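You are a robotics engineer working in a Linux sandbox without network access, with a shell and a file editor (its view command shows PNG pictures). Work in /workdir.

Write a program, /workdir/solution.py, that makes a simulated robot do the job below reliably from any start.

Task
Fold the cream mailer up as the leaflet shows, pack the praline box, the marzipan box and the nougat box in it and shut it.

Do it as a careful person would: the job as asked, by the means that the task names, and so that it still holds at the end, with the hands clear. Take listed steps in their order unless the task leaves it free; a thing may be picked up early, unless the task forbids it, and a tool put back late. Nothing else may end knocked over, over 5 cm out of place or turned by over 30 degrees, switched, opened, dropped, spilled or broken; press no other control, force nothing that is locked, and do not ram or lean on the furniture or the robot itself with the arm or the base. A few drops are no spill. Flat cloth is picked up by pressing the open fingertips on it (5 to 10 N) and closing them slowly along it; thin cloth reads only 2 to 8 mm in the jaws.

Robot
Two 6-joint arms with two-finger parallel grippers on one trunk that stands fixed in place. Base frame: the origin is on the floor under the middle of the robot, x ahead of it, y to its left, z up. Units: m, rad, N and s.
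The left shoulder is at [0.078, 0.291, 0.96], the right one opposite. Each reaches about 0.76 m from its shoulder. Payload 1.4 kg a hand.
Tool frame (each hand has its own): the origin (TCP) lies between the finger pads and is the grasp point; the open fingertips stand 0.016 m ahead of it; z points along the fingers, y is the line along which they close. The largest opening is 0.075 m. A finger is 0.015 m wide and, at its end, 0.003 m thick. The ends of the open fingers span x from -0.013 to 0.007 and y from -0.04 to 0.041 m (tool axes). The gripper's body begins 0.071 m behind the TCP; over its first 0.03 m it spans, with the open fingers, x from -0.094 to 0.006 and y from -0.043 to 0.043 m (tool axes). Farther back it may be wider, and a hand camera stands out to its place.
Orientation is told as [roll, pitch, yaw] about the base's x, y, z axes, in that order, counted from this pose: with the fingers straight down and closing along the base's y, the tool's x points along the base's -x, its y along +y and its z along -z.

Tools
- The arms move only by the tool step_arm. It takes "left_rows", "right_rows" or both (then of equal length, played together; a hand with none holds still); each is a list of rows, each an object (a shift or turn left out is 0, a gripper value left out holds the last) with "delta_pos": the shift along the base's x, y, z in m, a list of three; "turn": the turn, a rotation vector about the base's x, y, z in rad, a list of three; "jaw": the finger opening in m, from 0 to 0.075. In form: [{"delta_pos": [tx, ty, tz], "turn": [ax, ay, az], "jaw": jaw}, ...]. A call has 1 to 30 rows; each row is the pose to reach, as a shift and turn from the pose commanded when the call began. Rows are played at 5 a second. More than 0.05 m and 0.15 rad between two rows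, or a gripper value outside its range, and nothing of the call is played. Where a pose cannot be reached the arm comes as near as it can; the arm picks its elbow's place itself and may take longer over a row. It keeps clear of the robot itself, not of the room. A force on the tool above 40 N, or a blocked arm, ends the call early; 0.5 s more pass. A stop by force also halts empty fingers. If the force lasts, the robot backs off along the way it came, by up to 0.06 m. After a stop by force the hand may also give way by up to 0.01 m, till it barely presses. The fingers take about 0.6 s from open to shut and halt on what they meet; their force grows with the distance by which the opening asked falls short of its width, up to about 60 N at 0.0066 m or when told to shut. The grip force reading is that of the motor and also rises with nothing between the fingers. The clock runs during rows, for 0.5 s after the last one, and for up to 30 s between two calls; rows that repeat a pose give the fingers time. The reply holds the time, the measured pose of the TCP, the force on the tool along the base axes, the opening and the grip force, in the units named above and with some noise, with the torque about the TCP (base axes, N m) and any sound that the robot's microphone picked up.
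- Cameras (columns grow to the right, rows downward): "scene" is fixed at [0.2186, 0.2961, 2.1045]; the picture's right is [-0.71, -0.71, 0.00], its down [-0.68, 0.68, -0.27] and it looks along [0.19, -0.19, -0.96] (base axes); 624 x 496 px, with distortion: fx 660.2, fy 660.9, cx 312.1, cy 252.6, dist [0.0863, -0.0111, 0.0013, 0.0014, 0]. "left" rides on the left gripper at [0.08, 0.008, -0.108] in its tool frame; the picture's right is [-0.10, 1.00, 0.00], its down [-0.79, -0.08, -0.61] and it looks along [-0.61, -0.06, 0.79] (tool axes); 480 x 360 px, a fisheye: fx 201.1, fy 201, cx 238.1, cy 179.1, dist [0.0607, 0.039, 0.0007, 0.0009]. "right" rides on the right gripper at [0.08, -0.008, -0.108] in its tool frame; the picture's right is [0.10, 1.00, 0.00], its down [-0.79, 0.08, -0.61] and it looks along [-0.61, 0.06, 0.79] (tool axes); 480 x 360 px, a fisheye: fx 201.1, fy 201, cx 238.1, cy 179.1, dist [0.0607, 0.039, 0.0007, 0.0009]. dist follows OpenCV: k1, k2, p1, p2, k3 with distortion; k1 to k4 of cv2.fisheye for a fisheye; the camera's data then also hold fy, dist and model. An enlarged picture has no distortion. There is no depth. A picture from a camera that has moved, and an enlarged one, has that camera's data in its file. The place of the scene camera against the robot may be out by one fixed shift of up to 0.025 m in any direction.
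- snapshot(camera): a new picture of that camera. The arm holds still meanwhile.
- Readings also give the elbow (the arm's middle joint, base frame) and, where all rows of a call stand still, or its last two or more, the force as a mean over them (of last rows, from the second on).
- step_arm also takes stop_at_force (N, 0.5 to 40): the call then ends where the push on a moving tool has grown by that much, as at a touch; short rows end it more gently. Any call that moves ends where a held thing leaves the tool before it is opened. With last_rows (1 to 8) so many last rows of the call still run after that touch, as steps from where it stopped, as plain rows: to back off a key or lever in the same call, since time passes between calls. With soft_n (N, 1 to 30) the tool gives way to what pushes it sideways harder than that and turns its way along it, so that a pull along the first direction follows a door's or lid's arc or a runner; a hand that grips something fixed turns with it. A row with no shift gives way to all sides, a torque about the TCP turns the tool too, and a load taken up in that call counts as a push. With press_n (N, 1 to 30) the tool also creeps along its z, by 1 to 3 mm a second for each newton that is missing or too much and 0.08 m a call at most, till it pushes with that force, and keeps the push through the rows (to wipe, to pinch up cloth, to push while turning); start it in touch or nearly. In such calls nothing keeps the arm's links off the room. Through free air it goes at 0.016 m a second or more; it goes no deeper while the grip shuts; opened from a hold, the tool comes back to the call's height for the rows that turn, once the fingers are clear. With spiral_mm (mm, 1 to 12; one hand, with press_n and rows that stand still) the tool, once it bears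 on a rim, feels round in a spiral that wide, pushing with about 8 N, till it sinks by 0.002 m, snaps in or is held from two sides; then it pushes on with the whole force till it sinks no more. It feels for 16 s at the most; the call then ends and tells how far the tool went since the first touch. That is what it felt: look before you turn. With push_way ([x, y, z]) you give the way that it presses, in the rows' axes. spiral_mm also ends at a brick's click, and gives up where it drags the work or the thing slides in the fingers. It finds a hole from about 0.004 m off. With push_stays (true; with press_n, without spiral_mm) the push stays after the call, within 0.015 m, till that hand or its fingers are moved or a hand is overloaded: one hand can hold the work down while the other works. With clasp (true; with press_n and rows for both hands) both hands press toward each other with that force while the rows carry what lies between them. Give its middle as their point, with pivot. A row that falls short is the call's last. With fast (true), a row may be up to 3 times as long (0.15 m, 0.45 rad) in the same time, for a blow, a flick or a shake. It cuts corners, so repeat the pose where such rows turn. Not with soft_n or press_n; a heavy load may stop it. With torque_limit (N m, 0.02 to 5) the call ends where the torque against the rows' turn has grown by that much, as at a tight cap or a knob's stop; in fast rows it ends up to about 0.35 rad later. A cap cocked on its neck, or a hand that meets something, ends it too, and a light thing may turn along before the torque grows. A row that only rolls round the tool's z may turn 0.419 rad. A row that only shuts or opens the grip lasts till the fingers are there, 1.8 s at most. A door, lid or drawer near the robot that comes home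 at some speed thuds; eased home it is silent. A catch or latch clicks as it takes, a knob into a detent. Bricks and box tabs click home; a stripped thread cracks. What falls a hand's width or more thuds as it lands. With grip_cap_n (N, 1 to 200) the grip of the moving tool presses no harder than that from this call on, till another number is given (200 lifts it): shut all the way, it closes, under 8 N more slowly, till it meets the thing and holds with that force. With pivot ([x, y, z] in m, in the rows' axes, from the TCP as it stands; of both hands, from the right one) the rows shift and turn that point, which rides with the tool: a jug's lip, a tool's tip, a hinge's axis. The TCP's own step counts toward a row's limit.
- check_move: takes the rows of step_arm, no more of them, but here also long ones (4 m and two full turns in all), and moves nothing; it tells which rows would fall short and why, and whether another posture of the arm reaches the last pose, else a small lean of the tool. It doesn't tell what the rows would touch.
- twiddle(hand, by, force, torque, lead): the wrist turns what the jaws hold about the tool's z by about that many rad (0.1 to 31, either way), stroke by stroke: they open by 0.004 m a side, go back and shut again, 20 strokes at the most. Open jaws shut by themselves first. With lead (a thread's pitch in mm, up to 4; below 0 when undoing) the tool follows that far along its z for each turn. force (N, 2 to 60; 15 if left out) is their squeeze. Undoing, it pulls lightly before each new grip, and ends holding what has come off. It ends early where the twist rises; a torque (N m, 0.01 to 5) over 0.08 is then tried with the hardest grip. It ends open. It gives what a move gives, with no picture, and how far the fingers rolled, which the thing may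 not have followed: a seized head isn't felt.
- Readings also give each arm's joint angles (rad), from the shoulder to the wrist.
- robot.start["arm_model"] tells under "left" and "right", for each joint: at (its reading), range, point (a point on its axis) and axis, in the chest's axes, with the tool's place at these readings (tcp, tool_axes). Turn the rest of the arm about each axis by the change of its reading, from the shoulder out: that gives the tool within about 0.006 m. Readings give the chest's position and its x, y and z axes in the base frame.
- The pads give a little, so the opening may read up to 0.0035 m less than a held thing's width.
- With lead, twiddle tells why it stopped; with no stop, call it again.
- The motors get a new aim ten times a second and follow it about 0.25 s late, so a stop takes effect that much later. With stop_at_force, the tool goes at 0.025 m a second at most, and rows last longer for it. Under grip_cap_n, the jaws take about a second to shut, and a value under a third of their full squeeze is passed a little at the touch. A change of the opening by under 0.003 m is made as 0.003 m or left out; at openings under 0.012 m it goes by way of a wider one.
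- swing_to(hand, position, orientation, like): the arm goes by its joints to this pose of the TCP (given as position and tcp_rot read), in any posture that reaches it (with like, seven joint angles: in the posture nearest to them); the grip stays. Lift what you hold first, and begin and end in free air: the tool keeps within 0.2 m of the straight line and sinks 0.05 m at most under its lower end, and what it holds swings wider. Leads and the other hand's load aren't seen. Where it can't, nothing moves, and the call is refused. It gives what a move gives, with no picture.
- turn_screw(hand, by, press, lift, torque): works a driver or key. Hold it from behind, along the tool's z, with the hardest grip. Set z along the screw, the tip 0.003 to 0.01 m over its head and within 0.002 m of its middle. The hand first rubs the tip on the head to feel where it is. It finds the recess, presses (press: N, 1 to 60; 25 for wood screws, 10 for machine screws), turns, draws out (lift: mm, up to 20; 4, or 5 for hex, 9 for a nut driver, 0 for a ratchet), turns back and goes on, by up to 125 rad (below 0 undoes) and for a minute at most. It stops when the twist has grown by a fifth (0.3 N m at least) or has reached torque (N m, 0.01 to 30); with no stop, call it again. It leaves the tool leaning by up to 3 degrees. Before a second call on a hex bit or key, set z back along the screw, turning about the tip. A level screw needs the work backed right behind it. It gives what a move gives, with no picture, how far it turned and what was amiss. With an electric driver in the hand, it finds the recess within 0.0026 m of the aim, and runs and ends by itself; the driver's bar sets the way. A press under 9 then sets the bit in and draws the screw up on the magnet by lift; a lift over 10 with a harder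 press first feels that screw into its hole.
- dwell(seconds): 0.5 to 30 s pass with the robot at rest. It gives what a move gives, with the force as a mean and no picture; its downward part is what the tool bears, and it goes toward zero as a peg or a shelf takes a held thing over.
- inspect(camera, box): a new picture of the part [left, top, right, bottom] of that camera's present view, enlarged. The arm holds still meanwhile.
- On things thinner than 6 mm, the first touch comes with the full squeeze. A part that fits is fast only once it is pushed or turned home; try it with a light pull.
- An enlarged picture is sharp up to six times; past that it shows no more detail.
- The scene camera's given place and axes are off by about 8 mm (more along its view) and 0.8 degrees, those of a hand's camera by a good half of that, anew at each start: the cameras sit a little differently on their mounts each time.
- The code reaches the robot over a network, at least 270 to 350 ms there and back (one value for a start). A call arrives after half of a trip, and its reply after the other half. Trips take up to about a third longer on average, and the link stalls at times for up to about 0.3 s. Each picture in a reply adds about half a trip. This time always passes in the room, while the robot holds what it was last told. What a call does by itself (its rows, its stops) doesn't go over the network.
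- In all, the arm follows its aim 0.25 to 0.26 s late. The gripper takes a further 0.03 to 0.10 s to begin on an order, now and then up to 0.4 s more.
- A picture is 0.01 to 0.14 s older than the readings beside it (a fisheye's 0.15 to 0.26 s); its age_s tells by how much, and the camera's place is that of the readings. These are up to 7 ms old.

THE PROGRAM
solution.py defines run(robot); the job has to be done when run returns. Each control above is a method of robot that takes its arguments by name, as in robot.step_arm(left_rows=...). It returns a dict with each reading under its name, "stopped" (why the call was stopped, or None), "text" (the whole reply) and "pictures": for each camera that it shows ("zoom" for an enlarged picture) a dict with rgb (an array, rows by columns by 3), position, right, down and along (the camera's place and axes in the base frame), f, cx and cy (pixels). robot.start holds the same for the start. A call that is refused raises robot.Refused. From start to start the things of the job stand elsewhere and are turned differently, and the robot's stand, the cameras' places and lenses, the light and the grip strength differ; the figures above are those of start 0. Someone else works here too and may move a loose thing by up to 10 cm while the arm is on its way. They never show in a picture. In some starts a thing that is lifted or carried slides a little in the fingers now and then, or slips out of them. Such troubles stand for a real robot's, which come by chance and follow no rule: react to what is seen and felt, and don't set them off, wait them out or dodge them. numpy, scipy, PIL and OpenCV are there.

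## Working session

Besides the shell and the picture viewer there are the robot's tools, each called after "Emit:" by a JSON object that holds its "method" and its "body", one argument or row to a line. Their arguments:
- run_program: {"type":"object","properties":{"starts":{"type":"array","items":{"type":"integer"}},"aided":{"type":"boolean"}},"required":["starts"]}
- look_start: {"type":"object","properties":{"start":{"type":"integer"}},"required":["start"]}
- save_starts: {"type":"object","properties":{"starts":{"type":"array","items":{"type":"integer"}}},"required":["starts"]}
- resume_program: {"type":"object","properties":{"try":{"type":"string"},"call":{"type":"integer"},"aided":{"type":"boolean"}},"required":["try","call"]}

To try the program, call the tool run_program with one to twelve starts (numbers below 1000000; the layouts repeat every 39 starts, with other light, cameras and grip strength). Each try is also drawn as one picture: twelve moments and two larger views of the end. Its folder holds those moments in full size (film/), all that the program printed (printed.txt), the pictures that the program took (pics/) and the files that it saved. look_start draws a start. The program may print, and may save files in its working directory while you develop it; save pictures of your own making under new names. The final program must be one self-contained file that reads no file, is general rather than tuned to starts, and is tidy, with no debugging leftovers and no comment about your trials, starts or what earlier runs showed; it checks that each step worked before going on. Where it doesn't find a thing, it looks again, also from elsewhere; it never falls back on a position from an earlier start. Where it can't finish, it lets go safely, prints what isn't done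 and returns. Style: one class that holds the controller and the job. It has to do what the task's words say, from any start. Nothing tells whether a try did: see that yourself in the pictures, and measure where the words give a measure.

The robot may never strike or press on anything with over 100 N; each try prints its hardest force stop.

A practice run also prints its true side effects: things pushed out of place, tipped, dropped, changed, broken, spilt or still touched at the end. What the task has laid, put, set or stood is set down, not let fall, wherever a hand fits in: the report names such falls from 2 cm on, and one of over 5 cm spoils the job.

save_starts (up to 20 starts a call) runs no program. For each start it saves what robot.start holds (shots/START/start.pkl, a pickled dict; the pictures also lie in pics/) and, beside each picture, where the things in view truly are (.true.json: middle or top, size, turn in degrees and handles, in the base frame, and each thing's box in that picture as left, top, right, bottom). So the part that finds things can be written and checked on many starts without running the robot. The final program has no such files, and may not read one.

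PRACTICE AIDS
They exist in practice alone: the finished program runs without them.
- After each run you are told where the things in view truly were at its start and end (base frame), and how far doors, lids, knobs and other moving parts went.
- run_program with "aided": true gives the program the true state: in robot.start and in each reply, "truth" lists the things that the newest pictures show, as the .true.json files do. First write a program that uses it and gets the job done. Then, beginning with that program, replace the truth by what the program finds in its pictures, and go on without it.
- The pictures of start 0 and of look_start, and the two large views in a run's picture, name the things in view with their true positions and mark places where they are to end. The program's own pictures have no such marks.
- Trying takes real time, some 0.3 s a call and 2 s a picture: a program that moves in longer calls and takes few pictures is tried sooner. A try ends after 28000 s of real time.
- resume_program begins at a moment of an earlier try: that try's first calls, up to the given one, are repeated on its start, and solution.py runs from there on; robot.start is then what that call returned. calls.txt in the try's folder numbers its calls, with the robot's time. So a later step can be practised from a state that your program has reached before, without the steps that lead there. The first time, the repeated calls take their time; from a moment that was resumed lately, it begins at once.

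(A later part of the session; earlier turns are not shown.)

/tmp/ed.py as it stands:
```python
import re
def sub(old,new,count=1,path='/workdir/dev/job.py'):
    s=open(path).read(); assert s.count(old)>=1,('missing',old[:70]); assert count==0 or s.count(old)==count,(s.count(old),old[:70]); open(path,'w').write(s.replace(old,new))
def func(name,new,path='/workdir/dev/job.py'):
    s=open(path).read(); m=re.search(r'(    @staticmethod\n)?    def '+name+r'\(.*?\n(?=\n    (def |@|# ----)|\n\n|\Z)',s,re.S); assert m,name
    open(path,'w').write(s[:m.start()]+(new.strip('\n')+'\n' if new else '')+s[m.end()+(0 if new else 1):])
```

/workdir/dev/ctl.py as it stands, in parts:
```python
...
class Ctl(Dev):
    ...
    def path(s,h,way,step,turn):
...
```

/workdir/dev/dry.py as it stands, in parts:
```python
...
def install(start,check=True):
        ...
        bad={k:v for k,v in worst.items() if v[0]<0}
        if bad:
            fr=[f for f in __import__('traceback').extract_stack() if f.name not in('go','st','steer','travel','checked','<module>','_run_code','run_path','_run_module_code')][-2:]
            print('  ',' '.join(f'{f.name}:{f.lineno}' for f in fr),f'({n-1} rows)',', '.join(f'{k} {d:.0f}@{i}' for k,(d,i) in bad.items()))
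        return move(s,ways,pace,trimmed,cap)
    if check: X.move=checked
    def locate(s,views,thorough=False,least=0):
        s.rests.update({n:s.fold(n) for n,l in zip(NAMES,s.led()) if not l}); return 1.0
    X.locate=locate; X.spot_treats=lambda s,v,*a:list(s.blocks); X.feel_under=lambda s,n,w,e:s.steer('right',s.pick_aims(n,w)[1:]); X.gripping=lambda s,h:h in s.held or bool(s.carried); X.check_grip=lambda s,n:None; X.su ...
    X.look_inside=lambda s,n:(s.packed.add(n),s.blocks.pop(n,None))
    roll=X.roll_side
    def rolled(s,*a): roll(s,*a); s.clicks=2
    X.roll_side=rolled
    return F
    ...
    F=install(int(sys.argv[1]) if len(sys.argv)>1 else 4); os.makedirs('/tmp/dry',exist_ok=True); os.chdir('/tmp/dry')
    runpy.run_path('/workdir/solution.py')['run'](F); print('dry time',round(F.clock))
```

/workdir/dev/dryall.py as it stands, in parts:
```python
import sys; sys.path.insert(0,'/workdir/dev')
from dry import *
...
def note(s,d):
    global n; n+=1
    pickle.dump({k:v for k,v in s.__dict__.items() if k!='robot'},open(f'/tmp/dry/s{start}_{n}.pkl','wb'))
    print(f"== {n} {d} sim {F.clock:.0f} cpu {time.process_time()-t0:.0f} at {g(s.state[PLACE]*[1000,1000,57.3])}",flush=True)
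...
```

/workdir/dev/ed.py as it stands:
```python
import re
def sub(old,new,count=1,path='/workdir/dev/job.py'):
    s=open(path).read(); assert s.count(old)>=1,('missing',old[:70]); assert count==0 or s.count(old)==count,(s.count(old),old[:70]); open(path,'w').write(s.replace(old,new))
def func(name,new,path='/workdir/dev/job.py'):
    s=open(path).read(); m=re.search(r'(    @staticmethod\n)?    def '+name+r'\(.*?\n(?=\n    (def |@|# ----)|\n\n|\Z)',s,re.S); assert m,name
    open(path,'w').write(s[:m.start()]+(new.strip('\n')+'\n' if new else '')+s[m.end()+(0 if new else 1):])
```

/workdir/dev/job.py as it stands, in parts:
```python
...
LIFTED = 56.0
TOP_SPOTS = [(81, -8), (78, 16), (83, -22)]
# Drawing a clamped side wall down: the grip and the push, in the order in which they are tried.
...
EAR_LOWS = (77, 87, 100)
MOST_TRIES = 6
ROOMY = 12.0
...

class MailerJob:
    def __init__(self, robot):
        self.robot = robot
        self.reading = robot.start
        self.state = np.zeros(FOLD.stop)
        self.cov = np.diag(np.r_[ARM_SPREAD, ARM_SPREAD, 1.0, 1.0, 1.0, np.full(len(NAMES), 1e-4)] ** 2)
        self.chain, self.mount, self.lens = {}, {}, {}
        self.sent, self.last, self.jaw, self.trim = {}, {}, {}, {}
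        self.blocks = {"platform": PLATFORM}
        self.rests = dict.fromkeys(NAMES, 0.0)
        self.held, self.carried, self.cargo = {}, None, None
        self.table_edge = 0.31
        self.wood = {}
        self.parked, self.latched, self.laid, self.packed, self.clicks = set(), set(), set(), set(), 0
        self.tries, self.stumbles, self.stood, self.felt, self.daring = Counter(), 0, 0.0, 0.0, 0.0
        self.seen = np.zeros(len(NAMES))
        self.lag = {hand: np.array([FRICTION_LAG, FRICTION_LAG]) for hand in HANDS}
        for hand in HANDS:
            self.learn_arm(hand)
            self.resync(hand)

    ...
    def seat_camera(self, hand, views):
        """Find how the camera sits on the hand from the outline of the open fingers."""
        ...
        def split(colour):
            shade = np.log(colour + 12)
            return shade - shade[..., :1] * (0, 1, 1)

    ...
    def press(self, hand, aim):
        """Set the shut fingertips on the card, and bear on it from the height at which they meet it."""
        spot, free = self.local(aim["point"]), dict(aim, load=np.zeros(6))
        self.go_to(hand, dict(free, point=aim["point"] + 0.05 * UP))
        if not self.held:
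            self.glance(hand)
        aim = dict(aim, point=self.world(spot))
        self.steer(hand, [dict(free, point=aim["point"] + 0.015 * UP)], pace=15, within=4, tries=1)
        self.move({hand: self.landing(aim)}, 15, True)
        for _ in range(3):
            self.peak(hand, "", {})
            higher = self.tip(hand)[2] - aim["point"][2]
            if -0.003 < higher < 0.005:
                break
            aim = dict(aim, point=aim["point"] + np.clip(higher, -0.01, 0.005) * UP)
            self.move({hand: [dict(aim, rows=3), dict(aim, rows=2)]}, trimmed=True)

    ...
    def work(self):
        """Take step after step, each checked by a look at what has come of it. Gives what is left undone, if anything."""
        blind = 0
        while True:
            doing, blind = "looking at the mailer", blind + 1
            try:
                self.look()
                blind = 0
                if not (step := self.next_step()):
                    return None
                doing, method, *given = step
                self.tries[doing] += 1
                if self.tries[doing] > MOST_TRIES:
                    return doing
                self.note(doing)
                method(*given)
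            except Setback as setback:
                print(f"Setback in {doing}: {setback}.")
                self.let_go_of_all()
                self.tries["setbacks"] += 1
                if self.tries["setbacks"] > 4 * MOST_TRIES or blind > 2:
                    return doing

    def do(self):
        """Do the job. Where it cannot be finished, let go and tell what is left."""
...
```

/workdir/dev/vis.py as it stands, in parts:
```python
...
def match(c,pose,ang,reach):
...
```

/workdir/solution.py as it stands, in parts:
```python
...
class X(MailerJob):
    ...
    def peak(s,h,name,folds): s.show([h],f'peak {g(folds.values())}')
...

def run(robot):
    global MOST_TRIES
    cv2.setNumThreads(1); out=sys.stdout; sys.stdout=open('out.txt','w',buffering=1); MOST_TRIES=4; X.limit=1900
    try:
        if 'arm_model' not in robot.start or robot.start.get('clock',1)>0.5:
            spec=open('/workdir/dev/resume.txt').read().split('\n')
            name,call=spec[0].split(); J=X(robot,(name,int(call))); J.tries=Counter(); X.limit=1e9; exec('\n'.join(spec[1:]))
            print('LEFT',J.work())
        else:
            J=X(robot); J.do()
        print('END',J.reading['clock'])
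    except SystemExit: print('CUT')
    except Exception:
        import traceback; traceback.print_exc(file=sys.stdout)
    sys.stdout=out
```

```bash
cd /workdir && sed -n '819,834p;1137,1147p;1175,1184p;1216,1420p' dev/job.py
```

```text
    def sweep(self, views):
        """Try all angles for the lid's free creases, and for others whose panels are hardly seen where they should be."""
        free, boxed = self.free(), "back" in self.latched
        near = ["front", "lid", "tuck"] + [view["hand"] + part for view in views for part in EARS + (" outer", " wing")]
        for k in [NAMES.index(name) for name in near if free[NAMES.index(name)]]:
            now, state, scores = self.support(views, self.state)[0], self.state.copy(), []
            angles = np.arange(LEAST[k], MOST_ANGLE, 0.055 if boxed else 0.085)
            if now[k] < 5 and now[CARRIES[k]].sum() < 12 or NAMES[k] in ("front", "lid") or boxed and NAMES[k] in FLAPS:
                for state[FOLD.start + k] in angles:
                    scores.append(self.support(views, state).sum())
                if max(scores) > now.sum() + (7 if boxed else 12):
                    print('   sweep',NAMES[k],round(now[k],1),round(self.fold(NAMES[k])),'->',round(np.degrees(angles[np.argmax(scores)])),round(max(scores)-now.sum(),1))
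                    self.state[FOLD.start + k] = angles[np.argmax(scores)]
                    self.loosen(0, 0, 5 * CARRIES[k] * free)
                    self.track(views)

    def insist(self, plan, *given):
        """Make a plan that was found possible before, with a little less room to spare if need be."""
        daring = self.daring
        try:
            return plan(*given)
        except Setback:
            self.daring = 4.0
            return plan(*given)
        finally:
            self.daring = daring
                    room = min(room, self.room(place_now + self.cargo @ axes_now.T, scene, {}, other))
                cost += max(0, wanted - min(room, self.own_room(hand, q)))
                if cost > best[0]:
                    break
            else:
                best = (cost, way)
        if best[0] > 40: print('  tight way', hand, round(best[0], 0))
        if best[0] > 150:
            raise Setback(f"the {hand} hand finds no free way")
        self.travel({hand: [dict(aim, pace=20 if self.carried else 30) for aim in best[1]]})

    def make_way(self, hand, rows):
        """Send the other hand farther off if it stands idle by where these rows take this one."""
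        other = OTHER[hand]
        if other not in self.parked:
            return
        near = cKDTree(np.concatenate([self.body(hand, row["q"], row["jaw"])[::2] for row in rows]))
        gap = near.query(self.obstacle(other).data[::2], distance_upper_bound=ELBOW_ROOM)[0].min()
        if gap < ELBOW_ROOM:
            print('   make way', other, round(gap * 1000))
            self.parked.remove(other)
            for aim in filter(None, (self.vantage(other, self.middle(), *way) for way in FAR_PARKS)):
                if near.query(self.body(other, self.joints_at(other, aim), 0.075))[0].min() > gap + 0.02 and self.get_to(other, aim):
                    return

    # ---- keeping track of things ----

    def survey(self):
        """Find the blank, learn each arm's errors from pictures of it, and find what stands round it."""
        for hand in HANDS:
            self.anchor(hand)
        self.travel({hand: [self.lookout(0.3, -0.4 * SIGN[hand], 0)] for hand in HANDS})
        for hand in HANDS:
            self.calibrate(hand)
        self.take_bearings(self.snap("left"))
        views = []
        for spot in ((0.31, 0.3, -4), (0.4, 0.17, 35)):
            self.travel({"left": [self.lookout(*spot)]})
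            views.append(self.snap("left"))
        self.table_edge = self.find_table_edge(views)
        leaflet = self.find_leaflet(views[-1])
        if leaflet:
            self.blocks["leaflet"] = leaflet
        self.park("left")
        for name in TREATS:
            if name not in self.blocks and not self.find_treat(name):
                raise Setback(f"the {name} is nowhere to be seen")
        frame = turn(UP * self.blocks["marzipan box"][1])
        spots = np.array([self.blocks[name][0] for name in TREATS]) @ frame
        self.blocks["board"] = (frame @ np.r_[(spots.min(0) + spots.max(0))[:2] / 2, TABLE + BOARD / 2], self.blocks["marzipan box"][1],
                                np.r_[np.ptp(spots, axis=0)[:2] / 2 + (0.043, 0.07), BOARD / 2])

    @staticmethod
    def lookout(x, y, lean):
        return dict(point=np.array([x, y, TABLE + 0.25]), axes=turn(np.radians([0, -lean, 0])) @ DOWNWARD, jaw=0.075, swing=True)

    def overview(self):
        """Roughly where the flat blank lies, by the scene camera or else by the left hand's, and by which."""
        found = []
        for spot in [None] + LOOKOUTS:
            if spot:
                self.travel({"left": [self.lookout(*spot)], "right": [self.lookout(0.3, -0.4, 0)]})
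            for camera in ("scene", "left") if spot else ("scene",):
                found.append((*self.search_blank(self.snap(camera)), camera))
                score, *result = max(found, key=lambda result: result[0])
                print('blank', round(score, 2), g(result[0] * [1000, 1000, 57.3]), end=' ')
                if score > 0.3 - 0.03 * len(found):
                    return result
        raise Setback("the mailer is nowhere to be seen")

    def calibrate(self, hand):
        """Picture the flat blank from several postures of the arm, until it has lain still meanwhile and the pictures fit."""
        for _ in range(4):
            (before, camera), views = self.overview(), []
            self.state[PLACE] = before
            for way in SURVEY_WAYS:
                if self.get_to(hand, self.vantage(hand, self.world(np.array([0, 50, 0])) - (0.02, 0.04 * SIGN[hand], 0), *way)):
                    views.append(self.snap(hand))
            self.park(hand)
            views.insert(0, self.snap(hand))
            after, second = self.overview()
            if self.apart(before, after) < (0.02 if camera == second else 0.05):
                print(hand, len(views), 'seat', round(self.seat_camera(hand, views), 2), end=' ')
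                self.loosen(50, 20)
                self.square_wrist(hand, views)
                for _ in range(2):
                    views = [view for view in views if not self.take_bearings(view)]
                print()
                if len(views) < 3:
                    return
        raise Setback(f"the {hand} hand's pictures do not fit the blank")

    def square_wrist(self, hand, views):
        """Find roughly by how much the wrist's readings are out: so that all these pictures show pale card where the blank lies."""
        def misfit(guess):
            state = self.state.copy()
            state[wrist], state[PLACE] = guess[:3], state[PLACE] + guess[3:] * (0.3, 0.3, 0.7)
            points, total = spots @ turn(UP * state[PLACE][2]).T + np.r_[state[PLACE][:2], TABLE], 0.0
            for view, pale in zip(views, maps):
                seen = sample(pale, project(dict(view, **dict(zip(("place", "axes"), self.camera_pose(view, state)))), points)[None])[0]
                total += seen[card].mean() - seen[~card].mean()
            return guess @ guess - total / len(views)

        spots = np.array(list(product(np.arange(-0.28, 0.29, 0.012), np.arange(-0.18, 0.34, 0.012), [0])))
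        spots = spots[covered(BLANK, spots[:, None, :2] + 0.045 * BALL[:, :2]).any(1)]
        card, wrist, maps = covered(BLANK, spots), slice(ARM[hand].start + 3, ARM[hand].start + 6), []
        for view in views:
            pale = np.log((view["smooth"][..., 2] + 6) / (view["smooth"][..., 0] + 6))
            middle = np.mean(np.percentile(pale[view["free"] > 0], (20, 85)))
            maps.append(cv2.GaussianBlur(np.float32(np.clip((pale - middle) / 0.15, -1, 1) * view["free"]), (0, 0), 2))
        guess = min((np.r_[way, 0, 0, 0] for way in product((0, -0.1, 0.1, -0.2, 0.2), (0, -0.1, 0.1), (0, -0.1, 0.1, -0.2, 0.2))), key=misfit)
        guess = minimize(misfit, guess, method="Nelder-Mead", options=dict(initial_simplex=guess + 0.05 * np.eye(7, 6), maxfev=250)).x
        print('wrist', g(guess * 100), round(misfit(guess), 2), round(misfit(0 * guess), 2), end=' ')
        self.state[wrist] = guess[:3]
        self.state[PLACE] += guess[3:] * (0.3, 0.3, 0.7)

    def take_bearings(self, view):
        """Refine the estimate on a picture of the flat blank, however far off the arm's errors still put it."""
        view["place"], view["axes"] = self.camera_pose(view, self.state)
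        (score, place), before, start = self.search_blank(view, self.state[PLACE]), (self.state.copy(), self.cov.copy()), self.state.copy()
        if score > 0.1:
            start[PLACE] = place
        fit = self.track([view], (16, 10, 6, 4, 2.5, 2), start)
        print(f'{score:.2f}/{fit:.2f}', end=' ')
        if fit < 0.5:
            self.state, self.cov = before
        return fit >= 0.5

    @staticmethod
    def apart(first, second):
        """How far two places of the mailer put its parts from each other."""
        return np.linalg.norm(np.r_[first[:2] - second[:2], 0.12 * wrapped(first[2] - second[2])])

    def locate(self, views, thorough=False, least=0.3):
        """Find the mailer's place and creases in these pictures, whether or not the last step came off. Gives the fit."""
        expected, found = (self.state.copy(), self.cov.copy()), []
        free = self.free()
        change = (self.state[FOLD] - self.seen) * free
        doubt = np.maximum(np.abs(change) / 2.5, np.radians(np.where(free, 5, 2.5)) * (np.abs(self.state[FOLD]) > 0.1))
        doubt = np.sqrt(np.maximum(doubt ** 2 - np.diag(self.cov)[FOLD], 0)) * [name not in self.latched for name in NAMES]
        chained = np.abs(change[PARENTS]).max() > 0.45
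        for shift, yaw, share in ((6, 3, 1.0), (36, 10, 0.8)):
            for undone in (0, 0.5, 1) if chained else (0,):
                self.state, self.cov = expected[0].copy(), expected[1].copy()
                self.state[FOLD] -= undone * change
                self.loosen(shift, yaw, np.degrees(doubt))
                fit = self.track(views, start=self.search(views))
                found.append((share * self.support(views, self.state).sum() - 8 * (undone > 0), fit, self.state, self.cov))
            _, fit, self.state, self.cov = max(found, key=lambda result: result[0])
            if fit > 0.55 or self.held and not thorough:
                break
        if fit < least:
            self.state, self.cov = expected
            return fit
        if thorough:
            self.sweep(views)
        for top, inner in [(side + " top", side + " inner") for side in HANDS if side + " top" not in self.latched]:
            curl = self.fold(top) + self.fold(inner)
            self.set_folds({top: 0.4 * curl, inner: 0.6 * curl})
        self.seen = self.state[FOLD].copy()
        self.rests.update({name: self.fold(name) for name, led in zip(NAMES, self.led()) if not led})
        rots, shifts = self.scene({})
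        for hand, (name, _) in self.held.items():
            (place, axes), k = self.true_pose(hand, self.last[hand]["q"]), NAMES.index(name)
            self.held[hand] = name, ((place + axes @ TIP - shifts[k]) @ rots[k], rots[k].T @ axes)
        return fit

    def led(self):
        """Which creases lie between the floor and a pinched panel."""
        return CARRIES[:, [NAMES.index(name) for name, _ in self.held.values()]].any(1)

    def free(self):
        return np.array([name not in self.latched for name in NAMES]) & ~self.led()

    def glance(self, hand):
        """Check on the mailer from where the hand is. One that the other hand holds cannot have gone far."""
        expected, fit = self.state[PLACE].copy(), self.locate([self.snap(hand)], False, 0.4 if self.held else 0.3)
        if not self.held and (fit < 0.2 or self.apart(expected, self.state[PLACE]) > 0.025):
            raise Setback("the mailer is not where it was")

    def look(self):
        """Stand off with the free hands and see how the mailer is, from elsewhere if need be."""
        free = sorted(set(HANDS) - set(self.held), key=lambda hand: self.pose(hand)[0][2])
        for first, least in enumerate((0.5, 0.45, 0.4)):
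            for hand in free:
                self.park(hand, first)
            if self.locate([self.snap(hand) for hand in free], True, least) >= least:
                return
            self.loosen(20, 8, [10 * (name not in self.latched and abs(self.fold(name)) > 6) for name in NAMES])
        raise Setback("the mailer cannot be made out")

    def spot_treats(self, view, least=0.48):
        """Note where this picture shows the boxes of the loose treats, and give their names."""
        loose, found, view["outlines"] = [name for name in TREATS if name not in self.packed], {}, self.outline_maps(view)
        guesses = [(name, *self.blocks[name][:2]) for name in loose if name in self.blocks]
        for name in loose:
            score, centre, yaw = self.search_treat(view, name, TABLE + 0.025)
            guesses += [(name, np.r_[centre[:2], TABLE + BOARD + TREATS[name][2]], yaw)] * (score > 0.18)
        for guess in guesses:
            if unit(guess[1] - view["place"]) @ view["axes"][:, 2] < 0.5 or guess[0] in found and np.linalg.norm(found[guess[0]][1] - guess[1]) < 0.02:
                continue
            clear, centre, yaw = self.fit_treat(view, *guess)
            name = self.which_treat(view, centre, yaw, guess[0])
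            print(f'{guess[0][:3]}>{str(name)[:3]} {clear:.2f}', end=' ')
            if name in loose and clear > found.get(name, (least,))[0]:
                found[name] = (clear, centre, yaw)
        for name, (_, centre, yaw) in found.items():
            before = self.blocks[name][1] if name in self.blocks else yaw
            self.blocks[name] = (centre, before + wrapped(2 * (yaw - before)) / 2, np.array(TREATS[name]))
        return found

    def find_treat(self, name):
        """Look for a treat's box where it was seen last, then all over the table; the other loose ones are noted too."""
        near = [(*self.blocks[other][0][:2], ahead) for other in (name, *TREATS) if other in self.blocks for ahead in (12, -4)][:2]
        for x, y, ahead in near + [(*spot, 12) for spot in SEARCH_SPOTS]:
```

```bash
cd /workdir && grep -n "self\.robot\." dev/job.py; python3 - <<'EOF'
import sys; sys.path.insert(0,'/workdir/dev')
from ed import *
sub('''            except Setback as setback:
                print(f"Setback in {doing}: {setback}.")''','''            except (Setback, ValueError, IndexError) as setback:
                print(f"Setback in {doing}: {setback}.")''')
sub('''            except Setback as setback:
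                print(f"Setback in {undone}: {setback}.")''','''            except (Setback, ValueError, IndexError) as setback:
                print(f"Setback in {undone}: {setback}.")''')
sub('MOST_TRIES = 6','MOST_TRIES = 5')
sub('TOP_SPOTS = [(81, -8), (78, 16), (83, -22)]','TOP_SPOTS = [(81, -8), (78, 16)]')
sub("X.locate=locate;","X.square_wrist=lambda s,*a:None; X.locate=locate;",1,'/workdir/dev/dry.py')
EOF
cat > dev/final.py <<'EOF'
"""job.py without its debugging lines -> solution.py"""
import re, ast, sys
src=open('/workdir/dev/job.py').read()
src=re.sub(r"\ng=lambda[^\n]*\n","\n",src)
src=re.sub(r"print\(hand, len\(views\), 'seat'[^\n]*","self.seat_camera(hand, views)",src)
src=re.sub(r"    def force\(self, hand\):.*?\n\n","",src,1,re.S)
src=src.replace("self.note(doing)",'''print(f"{self.reading['clock']:.0f} s: {doing}")''')
out=[]
for l in src.split('\n'):
    t=l.strip()
    if t.startswith('self.peak(') or re.match(r"if .*: print\(",t): continue
    if t.startswith('print(') and not t.startswith('print(f"'): continue
    out.append(l)
src='\n'.join(out).rstrip()+'''


def run(robot):
    cv2.setNumThreads(1)
    MailerJob(robot).do()
'''
tree=ast.parse(src)
open(sys.argv[1] if len(sys.argv)>1 else '/workdir/solution.py','w').write(src)
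words=re.findall(r"\w+",src)
from collections import Counter
C=Counter(words)
for n in ast.walk(tree):
    if isinstance(n,ast.FunctionDef):
        if C[n.name]<2 and n.name not in('run','__init__'): print('unused function',n.name)
        st={x.id for x in ast.walk(n) if isinstance(x,ast.Name) and isinstance(x.ctx,ast.Store)}|{a.arg for a in n.args.args}
        ld={x.id for x in ast.walk(n) if isinstance(x,ast.Name) and isinstance(x.ctx,ast.Load)}
        if st-ld-{'_','self'}: print('unused in',n.name,st-ld-{'_','self'})
top={x.id for n in tree.body if isinstance(n,ast.Assign) for t in n.targets for x in ast.walk(t) if isinstance(x,ast.Name)}|{(a.asname or a.name) for n in tree.body if isinstance(n,(ast.Import,ast.ImportFrom)) for a in n.names}
print('unused globals',[n for n in top if C[n]<2])
import builtins
known=top|set(dir(builtins))|{n.name for n in ast.walk(tree) if isinstance(n,(ast.FunctionDef,ast.ClassDef))}|{x.id for x in ast.walk(tree) if isinstance(x,ast.Name) and isinstance(x.ctx,ast.Store)}|{a.arg for a in ast.walk(tree) if isinstance(a,ast.arg)}|{h.name for h in ast.walk(tree) if isinstance(h,ast.ExceptHandler)}
print('unknown names',{x.id for x in ast.walk(tree) if isinstance(x,ast.Name)}-known)
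at=[x for x in ast.walk(tree) if isinstance(x,ast.Attribute) and isinstance(x.value,ast.Name) and x.value.id=='self']
st={x.attr for x in at if isinstance(x.ctx,ast.Store)}; ld={x.attr for x in at if isinstance(x.ctx,ast.Load)}; fs={n.name for n in ast.walk(tree) if isinstance(n,ast.FunctionDef)}
cls=[n for n in tree.body if isinstance(n,ast.ClassDef) and n.name=='MailerJob'][0]
print('unknown attributes',ld-st-fs,'unused attributes',st-ld,'unused methods',{n.name for n in cls.body if isinstance(n,ast.FunctionDef)}-ld)
print([l.strip() for l in src.split('\n') if 'print(' in l]); print(len(src.split('\n')),'lines; longest',max(map(len,src.split('\n'))))
EOF
python3 dev/final.py /tmp/final_test.py; cat dev/dryall.py; export OMP_NUM_THREADS=1
```

```text
305:        start = self.robot.start
382:        with suppress(self.robot.Refused):
383:            self.reading = self.robot.swing_to(hand=hand, position=reading[hand + "_position"], orientation=reading[hand + "_tcp_rot"],
551:            self.reading = self.robot.step_arm(**calls, grip_cap_n=GENTLE if self.carried else cap)
552:        except self.robot.Refused as refusal:
660:        return self.make_view(camera, self.robot.snapshot(camera=camera)["pictures"][camera])
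1900:        self.reading = self.robot.dwell(seconds=28)
2421:        self.reading = self.robot.dwell(seconds=SETTLE)
unused globals []
unknown names set()
unknown attributes set() unused attributes set() unused methods {'__init__', 'do'}
['print(f"{self.reading[\'clock\']:.0f} s: {doing}")', 'print(f"Setback in {doing}: {setback}.")', 'print(f"Setback in {undone}: {setback}.")', 'print(f"Not done: {undone}, and all that follows it." if undone else "The mailer is folded, packed and shut.")']
2645 lines; longest 161
import sys; sys.path.insert(0,'/workdir/dev')
from dry import *
import cProfile, pstats
"""dryall.py START [step-number] [check] [prof]"""
start=int(sys.argv[1]); F=install(start,'check' in sys.argv); os.makedirs('/tmp/dry',exist_ok=True); os.chdir('/tmp/dry')
job.MOST_TRIES=1
if 'v' in sys.argv: verbose()
J=X(F); t0=time.process_time(); n=0
def note(s,d):
    global n; n+=1
    pickle.dump({k:v for k,v in s.__dict__.items() if k!='robot'},open(f'/tmp/dry/s{start}_{n}.pkl','wb'))
    print(f"== {n} {d} sim {F.clock:.0f} cpu {time.process_time()-t0:.0f} at {g(s.state[PLACE]*[1000,1000,57.3])}",flush=True)
X.note=note
if len(sys.argv)>2 and sys.argv[2].isdigit(): J.__dict__.update(pickle.load(open(f'/tmp/dry/s{start}_{sys.argv[2]}.pkl','rb'))); J.tries.clear(); n=int(sys.argv[2])-1
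else: J.survey()
pr=cProfile.Profile()
if 'prof' in sys.argv: pr.enable()
print('LEFT:',J.work(),f'sim {F.clock:.0f} cpu {time.process_time()-t0:.0f}')
if 'prof' in sys.argv: pr.disable(); pstats.Stats(pr).strip_dirs().sort_stats('cumtime').print_stats(32)
/workdir/dev/final.py:6: DeprecationWarning: 'count' is passed as positional argument
  src=re.sub(r"    def force\(self, hand\):.*?\n\n","",src,1,re.S)
```

```bash
cd /workdir && export OMP_NUM_THREADS=1; (timeout 200 python3 dev/dryall.py 5 > /tmp/dry5.txt 2>&1 &) ; for s in 18 21; do echo "--- $s"; awk '/rolling the right side up/{f=1} f' runs/071_start$s/out.txt | cut -c1-230 | head -60; done
```

```text
--- 18
== #197 632s rolling the right side up
swing back 77 91,16,39 91,16,39
#199 r fit92 397,155,-90 e4,-2,-1 FW85-2 RFE90-3 BW80-0 LBE-37-0 L-30+1? RBE86-3
#206 peak 98 654s r=124,71,111 e=1,-1,1 r=0 F=-1.5,0.2,0.5 w=0   | 397,155,-90 FW=86 RFE=90? BW=92 LBE=-37 L=-29 RBE=86 RLW=12
#209 r fit91 397,155,-90 e5,1,-0 FW86+0 RFE90-2 BW91-1 LBE-37-0 L-29+1 RBE86-3 RLW10-0?
roll (-15, -22, 20)
#214 peak  678s r=199,-14,20 e=-0,1,-0 r=0 F=0.6,-0.1,1.1 w=0   | 397,157,-90 tilt9 FW=86 LFE=2 RFE=90 LOW=3 LWT=6 BW=91 LBE=-37 L=-29? RBE=86 RLW=10?
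#217 peak 90,88,72 692s r=61,-12,29 e=-2,3,5 r=1 F=1.3,0.1,-2.2 w=35   | 393,159,-89 FW=87 RFE=90 ROW=89 RWT=98 BW=90 LBE=-37? L=-29? RBE=89 RIW=54 RLW=10
#218 peak  696s r=86,-12,25 e=1,3,14 r=1 F=-2.0,1.6,-11.9 w=9   | 393,159,-89 FW=87 RFE=90 ROW=90 RWT=71 BW=90 LBE=-37? L=-29? RBE=90 RIW=109 RLW=10
#219 peak  700s r=89,-16,20 e=4,-1,14 r=1 F=-1.9,1.8,-25.5 w=9   | 393,159,-89 FW=87 RFE=90 ROW=90 RWT=71 BW=90 LBE=-37? L=-29? RBE=90 RIW=109 RLW=10
#222 r fit80 393,159,-89 e8,-2,-0 FW87+0 RFE90-1 ROW90-1? RWT69+5 BW90-0 LBE-37-0 L-29+0? RBE90-6? RIW109+3 RLW10+1?
== #222 710s pressing the right side home
#225 peak  722s r=86,-14,64 e=7,-6,-3 r=2 F=-1.3,0.7,-19.6 w=0   | 393,159,-89 FW=87 RFE=90 ROW=90 RWT=70 BW=90 LBE=-37? L=-29 RBE=90 RIW=108 RLW=10
#228 r fit76 393,159,-89 e8,-2,-0 FW87+0 RFE90-6 ROW90-1? RWT70+2 BW90-0 LBE-37-0 L-29+0? RBE90-6? RIW108+0 RLW10+2?
== #228 730s pressing the right side home
#232 peak  744s r=78,13,65 e=2,-3,-2 r=1 F=-0.3,0.5,-20.3 w=0   | 393,159,-89 FW=87 RFE=90 ROW=90 RWT=70 BW=90 LBE=-37? L=-29 RBE=90 RIW=107 RLW=10
#235 r fit76 393,159,-89 e8,-2,-1 FW87+0 RFE90-7 ROW90-1? RWT70+2 BW90-0 LBE-37-0 L-29+0? RBE90-7? RIW107+1 RLW10+1?
== #235 753s pressing the right side home
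#238 peak  765s r=87,-26,65 e=7,-4,-2 r=2 F=-0.8,0.3,-18.9 w=0   | 393,159,-89 FW=87 RFE=90 ROW=90 RWT=70 BW=90 LBE=-37? L=-29? RBE=90 RIW=106 RLW=10
#241 r fit78 393,159,-89 e8,-2,-0 FW87+0 RFE90-7 ROW90-1? RWT70+2 BW90-0 LBE-37-0 L-29+0? RBE90-7? RIW107+1 RLW10+2?
== #241 773s pressing the right side home
#246 lr fit72 394,159,-89 e5,-0,-0 LBE-37+1 L-29-1 RLW10-2
== #246 782s holding the front wall for the left side
side [395. 110. -90.] [  26.2 -106.     0. ] [-0.8  0.6  0. ]
#248 r fit59 394,159,-89 e3,0,-1 LBE-37+1? L-29-1 RLW10-1
#256 l fit95 391,108,-89 e5,-2,-1 LBE-37+1? L-29-2 RLW9-3
== #256 809s turning the left front ear in
swing left front ear 77 -64,-19,75 -64,-19,75 -64,-19,75 -64,-19,75 -64,0,77 -64,19,75 -64,19,75 -64,19,75
#258 l fit93 391,108,-89 e3,0,-0 LBE-37+1? L-29-3? RLW9-3?
#264 peak 156 830s l=-50,-36,34 e=-1,-2,-1 r=1 F=0.3,-0.8,0.6 w=0   | 391,106,-90 FW=87 LFE=157 RFE=88 ROW=52 RWT=52 BW=89 LBE=-37 L=-29? RBE=86 RIW=64 RLW=9?
#267 l fit80 391,106,-90 e6,1,0 LFE87+1 LBE-37+1? L-29-2 RLW9-3
== #267 840s turning the left back ear in
swing left back ear 77 -47,-0,88 -47,20,86 -47,20,86 -64,19,75 -64,-0,77 -64,-0,77 -64,-0,77 -64,-0,77 -47,-20,86 -46,-39,80
#269 l fit72 391,106,-90 e3,-0,-0 LFE87-0 LBE-37+0 L-29-3? RLW9-3?
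#276 peak 156 865s l=-51,34,36 e=-1,1,1 r=1 F=0.8,1.0,-0.2 w=0   | 391,106,-90 FW=87 LFE=87 RFE=88 ROW=51 RWT=52 BW=76 LBE=148 L=-29 RBE=86? RIW=64 RLW=9?
#279 l fit46 391,105,-90 e3,1,-0 LFE87-0 LBE77+10 L-29-3 RLW9-3?
#281 l fit45 391,105,-89 e3,1,-1 LFE87-0 LBE77+10 L-29-3 RLW9-3?
#283 l fit53 391,105,-89 e6,2,-0 LFE87+1 LBE77-0 L-29-14 RLW9-14?
== #283 885s rolling the left side up
roll (-5, -15, 20)
#288 peak  902s l=-197,-7,17 e=2,-2,-3 r=1 F=0.1,0.0,0.1 w=0   | 393,104,-90 tilt12 FW=88 LFE=87 RFE=88 ROW=51 RWT=51 BW=76 LBE=77? L=-29? RBE=86 RIW=64 RLW=9?
#291 peak 90,88,72 916s l=-60,-3,27 e=3,2,4 r=1 F=-1.8,0.5,-3.3 w=35   | 393,105,-90 FW=88 LFE=89 RFE=88 LOW=89 LWT=58 ROW=51 LIW=95 RWT=51 BW=77 LBE=89 L=-29? RBE=86? RIW=64 RLW=9?
#292 peak  920s l=-85,-3,25 e=-0,2,14 r=1 F=1.0,2.5,-16.6 w=8   | 393,105,-90 FW=88 LFE=90 RFE=88 LOW=90 LWT=57 ROW=51 LIW=122 RWT=51 BW=78 LBE=90 L=-29? RBE=86? RIW=64 RLW=9?
#293 peak  924s l=-87,-9,20 e=-2,-4,14 r=1 F=1.0,2.9,-30.7 w=8   | 393,105,-90 FW=88 LFE=90 RFE=88 LOW=90 LWT=58 ROW=51 LIW=121 RWT=51? BW=80 LBE=90 L=-29? RBE=86 RIW=64 RLW=9?
#296 l fit57 393,106,-90 e7,3,-1 LFE87+1 LOW52+1 LWT33+11? LIW72-6 LBE79-2 L-29-10? RLW9-14?
== #296 934s rolling the left side up
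roll (-15, -15, 20)
#301 peak  947s l=-86,-15,73 e=1,-0,-1 r=0 F=0.3,-0.3,-0.3 w=68   | 393,106,-90 FW=88 LFE=87 RFE=88 LOW=52 LWT=32 ROW=51 LIW=74 RWT=51 BW=80? LBE=79 L=-29? RBE=86 RIW=64 RLW=9?
   stumble stopped in row 30 (left hand): the held thing left the tool; the commanded pose is now the
#306 peak 90,88,72 962s l=-65,-14,24 e=-1,1,0 r=1 F=-1.3,0.1,-1.6 w=28   | 395,106,-90 FW=87 LFE=90 RFE=88 LOW=90 LWT=40 ROW=51 LIW=122 RWT=51 BW=81? LBE=90 L=-29? RBE=86 RIW=64 RLW=9?
#307 peak  966s l=-84,-14,20 e=1,1,9 r=0 F=0.4,1.8,-13.5 w=8   | 395,106,-90 FW=87 LFE=90 RFE=88 LOW=90 LWT=58 ROW=51 LIW=121 RWT=51 BW=81? LBE=90 L=-29? RBE=86 RIW=64 RLW=9?
#308 peak  970s l=-84,-15,5 e=1,-0,-1 r=0 F=-0.3,-0.4,-18.0 w=9   | 395,106,-90 FW=87 LFE=90 RFE=88 LOW=90 LWT=62 ROW=51 LIW=118 RWT=51 BW=81? LBE=90 L=-29? RBE=86 RIW=64 RLW=9?
#311 l fit50 395,107,-90 e5,2,-1 LFE87+1 LOW52+38 LWT33+38? LIW73+36 LBE80-3 L-29-10? RLW9-14?
#313 l fit52 395,107,-90 e5,2,-0 LFE87-0 LOW52+3 LWT33+14? LIW73-2 LBE80-3 L-29-11? RLW9-14?
== #313 988s rolling the left side up
roll (-15, -15, 20)
#318 peak  1008s l=-82,-16,67 e=0,-1,-1 r=0 F=0.4,-0.1,-0.5 w=65   | 394,106,-90 FW=87 LFE=87 RFE=88 LOW=53 LWT=35 ROW=51 LIW=81 RWT=51 BW=81? LBE=80 L=-29? RBE=86 RIW=64 RLW=9?
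   stumble stopped in row 12 (left hand): the held thing left the tool; the commanded pose is now the
#323 peak 90,88,72 1022s l=-56,-14,60 e=7,0,37 r=6 F=3.4,7.7,-36.7 w=43   | 395,105,-91 FW=87 LFE=89 RFE=88 LOW=84 LWT=-4 ROW=51 LIW=115 RWT=51? BW=81? LBE=146 L=-29? RBE=88 RIW=64 RLW=9?
   stumble stopped in row 11 (left hand): the force on the tool passed its limit at 43 N (the reading
--- 21
== #246 769s rolling the right side up
swing back 77 91,16,39 91,16,39
#248 r fit81 393,117,-89 e1,-2,-0 LBE-40+3 FW87-2 BW81-0 RFE88-3 L-9-0? RBE88-3
#252 peak 98 786s r=123,51,118 e=-0,-2,1 r=0 F=-0.4,0.1,0.0 w=0   | 393,117,-89 LBE=-40? FW=88 BW=92 RFE=88 L=-9? RLW=12 RBE=88
#255 r fit90 393,117,-89 e2,-0,0 LBE-40+3 FW88+0 BW92-0 RFE88+0 L-6+0 RLW7+1? RBE88-2
roll (-5, -29, 20)
#260 peak  811s r=199,-5,20 e=-0,0,-0 r=0 F=0.4,-0.2,0.5 w=0   | 392,118,-90 tilt9 LOW=3 LWT=6 LBE=-40 FW=88 BW=92 RFE=88 L=-6? RLW=7? RBE=88?
#263 peak 90,88,72 825s r=63,-3,26 e=-0,2,3 r=1 F=1.5,-0.0,-1.6 w=35   | 389,119,-89 LBE=-40? FW=89 BW=86 RFE=90 L=-6? RLW=7 RBE=90 ROW=90 RWT=98 RIW=57
#264 peak  829s r=87,-2,25 e=2,3,14 r=1 F=-1.9,2.2,-11.6 w=9   | 391,121,-88 LBE=-40? FW=89 BW=86 RFE=90 L=-6? RLW=7 RBE=90 ROW=90 RWT=69 RIW=111
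#265 peak  833s r=90,-7,17 e=5,-2,11 r=1 F=-1.8,2.5,-25.5 w=9   | 391,121,-88 LBE=-40? FW=89 BW=86 RFE=90 L=-6? RLW=7 RBE=90 ROW=90 RWT=71 RIW=109
#268 r fit75 391,120,-88 e5,-2,-0 LBE-40+4 FW89+0 BW86-0 RFE90-5 L-6+0 RLW7+1? RBE90-7? ROW90-1? RWT70+5? RIW109+3
== #268 843s pressing the right side home
#271 peak  856s r=80,-10,68 e=4,-2,1 r=1 F=-0.5,0.2,-19.5 w=24   | 391,120,-88 LBE=-40? FW=89 BW=86 RFE=90 L=-6 RLW=7 RBE=90 ROW=90 RWT=70 RIW=108
#274 r fit74 391,120,-88 e5,-2,-0 LBE-40+4 FW89+0 BW86-0 RFE90-6 L-6-0 RLW7+1? RBE90-8? ROW90-0? RWT70+2? RIW108-0
== #274 864s pressing the right side home
#277 peak  876s r=73,-7,28 e=-0,-23,-39 r=5 F=5.3,-2.0,-5.5 w=0   | 389,113,-90 LBE=-40? FW=88 BW=86 RFE=90 L=-6 RLW=7 RBE=90 ROW=90 RWT=70 RIW=108
#280 r fit76 389,113,-90 e5,-2,-0 LBE-40+4 FW88+0 BW86+0 RFE90-7 L-6-1 RLW7+1? RBE90-8? ROW90-0? RWT70+2? RIW107+1
== #280 884s pressing the right side home
#283 peak  897s r=83,-24,68 e=4,-2,1 r=1 F=-0.4,0.3,-20.8 w=24   | 389,113,-90 LBE=-40? FW=88 BW=86 RFE=90 L=-6 RLW=7 RBE=90 ROW=90 RWT=71 RIW=106
#286 r fit75 389,113,-90 e5,-2,-0 LBE-40+4 FW88+0 BW86-0 RFE90-7 L-6-1 RLW7+0? RBE90-8? ROW90-1? RWT70+2? RIW107+1
== #286 906s pressing the right side home
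#291 lr fit65 389,113,-90 e3,-1,-0 LBE-40+3? L-6-8 RLW7-4
== #291 915s holding the front wall for the left side
side [395. 110. -90.] [  26.2 -106.     0. ] [-0.8  0.6  0. ]
#293 r fit59 389,113,-90 e2,-0,-1 LBE-40+3? L-6-7 RLW7-4
#299 l fit78 395,111,-91 e3,0,0 LBE-40+4? L-7-8 RLW7-4
== #299 938s turning the left front ear in
swing left front ear 77 -64,-19,75 -64,-19,75 -64,-19,75 -64,-19,75 -64,0,77 -64,-0,77 -64,19,75 -64,19,75
#301 l fit79 395,111,-91 e2,1,1 LBE-40+1? L-7-9? RLW7-4?
#308 peak 156 961s l=-48,-32,37 e=1,2,1 r=0 F=-0.0,-0.9,0.1 w=0   | 394,111,-90 LFE=151 LBE=-40 FW=86 BW=86 RFE=88 L=-7? RLW=7? RBE=88 ROW=52 RWT=51 RIW=64
#311 l fit65 394,111,-90 e4,-1,-0 LFE87+4 LBE-40+2? L-7-8 RLW7-4
== #311 970s turning the left back ear in
swing left back ear 77 -47,-0,88 -47,20,86 -47,20,86 -64,19,75 -64,19,75 -64,-19,75 -64,-19,75 -47,-20,86 -47,-20,86 -46,-39,80
#313 l fit63 394,110,-90 e3,-0,-1 LFE87-0 LBE-40+1 L-7-8? RLW7-4?
#320 peak 156 998s l=-52,35,36 e=-2,3,2 r=1 F=1.0,1.1,-0.6 w=0   | 394,110,-90 LFE=87 LBE=151 FW=86 BW=76 RFE=88 L=-7 RLW=7? RBE=88? ROW=52 RWT=51? RIW=64
#323 l fit49 394,110,-90 e3,-0,-1 LFE87-0 LBE79+8 L-7-8 RLW7-4
#325 l fit50 394,110,-90 e4,3,-0 LFE87+8 LBE79+27 L-7-20 RLW7-4
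== #325 1012s rolling the left side up
roll (-15, -15, 20)
#330 peak  1027s l=-198,-15,19 e=1,0,-1 r=0 F=-0.3,-0.1,0.1 w=0   | 394,109,-90 tilt12 LFE=87 LBE=79? FW=87 BW=77 RFE=88 L=-7? RLW=7? RBE=88 ROW=51 RWT=51 RIW=64
#333 peak 90,88,72 1041s l=-61,-14,25 e=3,1,2 r=1 F=-2.0,0.3,-1.8 w=35   | 395,111,-91 LOW=89 LFE=89 LWT=61 LIW=93 LBE=89 FW=86 BW=78 RFE=88 L=-7? RLW=7? RBE=88? ROW=51 RWT=51 RIW=64
#334 peak  1044s l=-85,-14,22 e=-0,1,11 r=0 F=0.6,2.8,-16.1 w=8   | 395,111,-91 LOW=90 LFE=90 LWT=59 LIW=121 LBE=90 FW=86 BW=78? RFE=88 L=-7? RLW=7? RBE=88 ROW=51 RWT=51 RIW=64
#335 peak  1049s l=-86,-19,16 e=-1,-4,10 r=1 F=0.6,3.1,-30.7 w=8   | 395,111,-91 LOW=90 LFE=90 LWT=60 LIW=120 LBE=90 FW=86 BW=78? RFE=88 L=-7? RLW=7? RBE=88 ROW=51 RWT=51 RIW=64
#338 l fit58 395,111,-91 e4,5,1 LOW52+3 LFE87+8 LWT34+10? LIW71-6 LBE81+25? L-7-13 RLW7-4?
== #338 1059s rolling the left side up
roll (-5, -22, 20)
#343 peak  1073s l=-84,-5,73 e=1,0,-1 r=0 F=-0.9,-0.6,0.7 w=68   | 395,111,-91 LOW=52 LFE=87 LWT=34 LIW=74 LBE=79 FW=86 BW=80? RFE=88 L=-7? RLW=7? RBE=88 ROW=51 RWT=51? RIW=64
#346 peak 90,88,72 1085s l=-68,-6,23 e=-5,-1,-1 r=1 F=-0.7,0.4,-1.7 w=28   | 395,111,-91 LOW=90 LFE=89 LWT=54 LIW=114 LBE=89 FW=86 BW=85 RFE=88 L=-7? RLW=7? RBE=88 ROW=51 RWT=51? RIW=64
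#347 peak  1089s l=-82,-6,18 e=3,-1,7 r=1 F=0.1,3.7,-15.2 w=8   | 395,111,-91 LOW=90 LFE=90 LWT=59 LIW=120 LBE=90 FW=86 BW=85 RFE=88 L=-7? RLW=7? RBE=88 ROW=51 RWT=51? RIW=64
#348 peak  1093s l=-83,-12,12 e=2,-7,6 r=2 F=0.1,4.1,-29.9 w=8   | 395,111,-91 LOW=90 LFE=90 LWT=60 LIW=119 LBE=90 FW=86 BW=85 RFE=88 L=-7? RLW=7? RBE=88 ROW=51 RWT=51? RIW=64
#351 l fit63 394,111,-90 e4,0,-0 LOW53-3? LFE87+8 LWT34+10? LIW72-5 LBE82+24 L-7-10 RLW7-4?
== #351 1103s rolling the left side up
roll (-15, -22, 20)
#357 peak  1118s l=-90,-14,72 e=-0,1,-1 r=0 F=-0.2,-0.0,0.3 w=67   | 394,111,-90 LOW=52 LFE=87 LWT=34 LIW=74 LBE=82 FW=86 BW=85? RFE=88 L=-7? RLW=7? RBE=88 ROW=51 RWT=51? RIW=64
#360 peak 90,88,72 1130s l=-66,-16,22 e=-3,-1,-1 r=1 F=-1.1,0.2,-1.1 w=28   | 394,111,-90 LOW=89 LFE=89 LWT=50 LIW=111 LBE=89 FW=86 BW=85 RFE=88 L=-7? RLW=7? RBE=88 ROW=51 RWT=51? RIW=64
#361 peak  1134s l=-86,-16,18 e=-1,-1,7 r=1 F=0.6,3.6,-15.0 w=8   | 394,110,-90 LOW=90 LFE=90 LWT=59 LIW=121 LBE=90 FW=86 BW=85? RFE=88 L=-7? RLW=7? RBE=88 ROW=51 RWT=51 RIW=64
#362 peak  1138s l=-87,-22,13 e=-2,-7,7 r=1 F=0.6,3.8,-29.2 w=8   | 394,110,-90 LOW=90 LFE=90 LWT=60 LIW=119 LBE=90 FW=86 BW=85? RFE=88 L=-7? RLW=7? RBE=88 ROW=51 RWT=51 RIW=64
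#365 l fit64 394,110,-90 e3,-1,-0 LOW56-8? LFE87+7 LWT34+12? LIW72-3 LBE83+23 L-7-9 RLW7-4?
== #365 1149s rolling the left side up
roll (-15, -22, 20)
```

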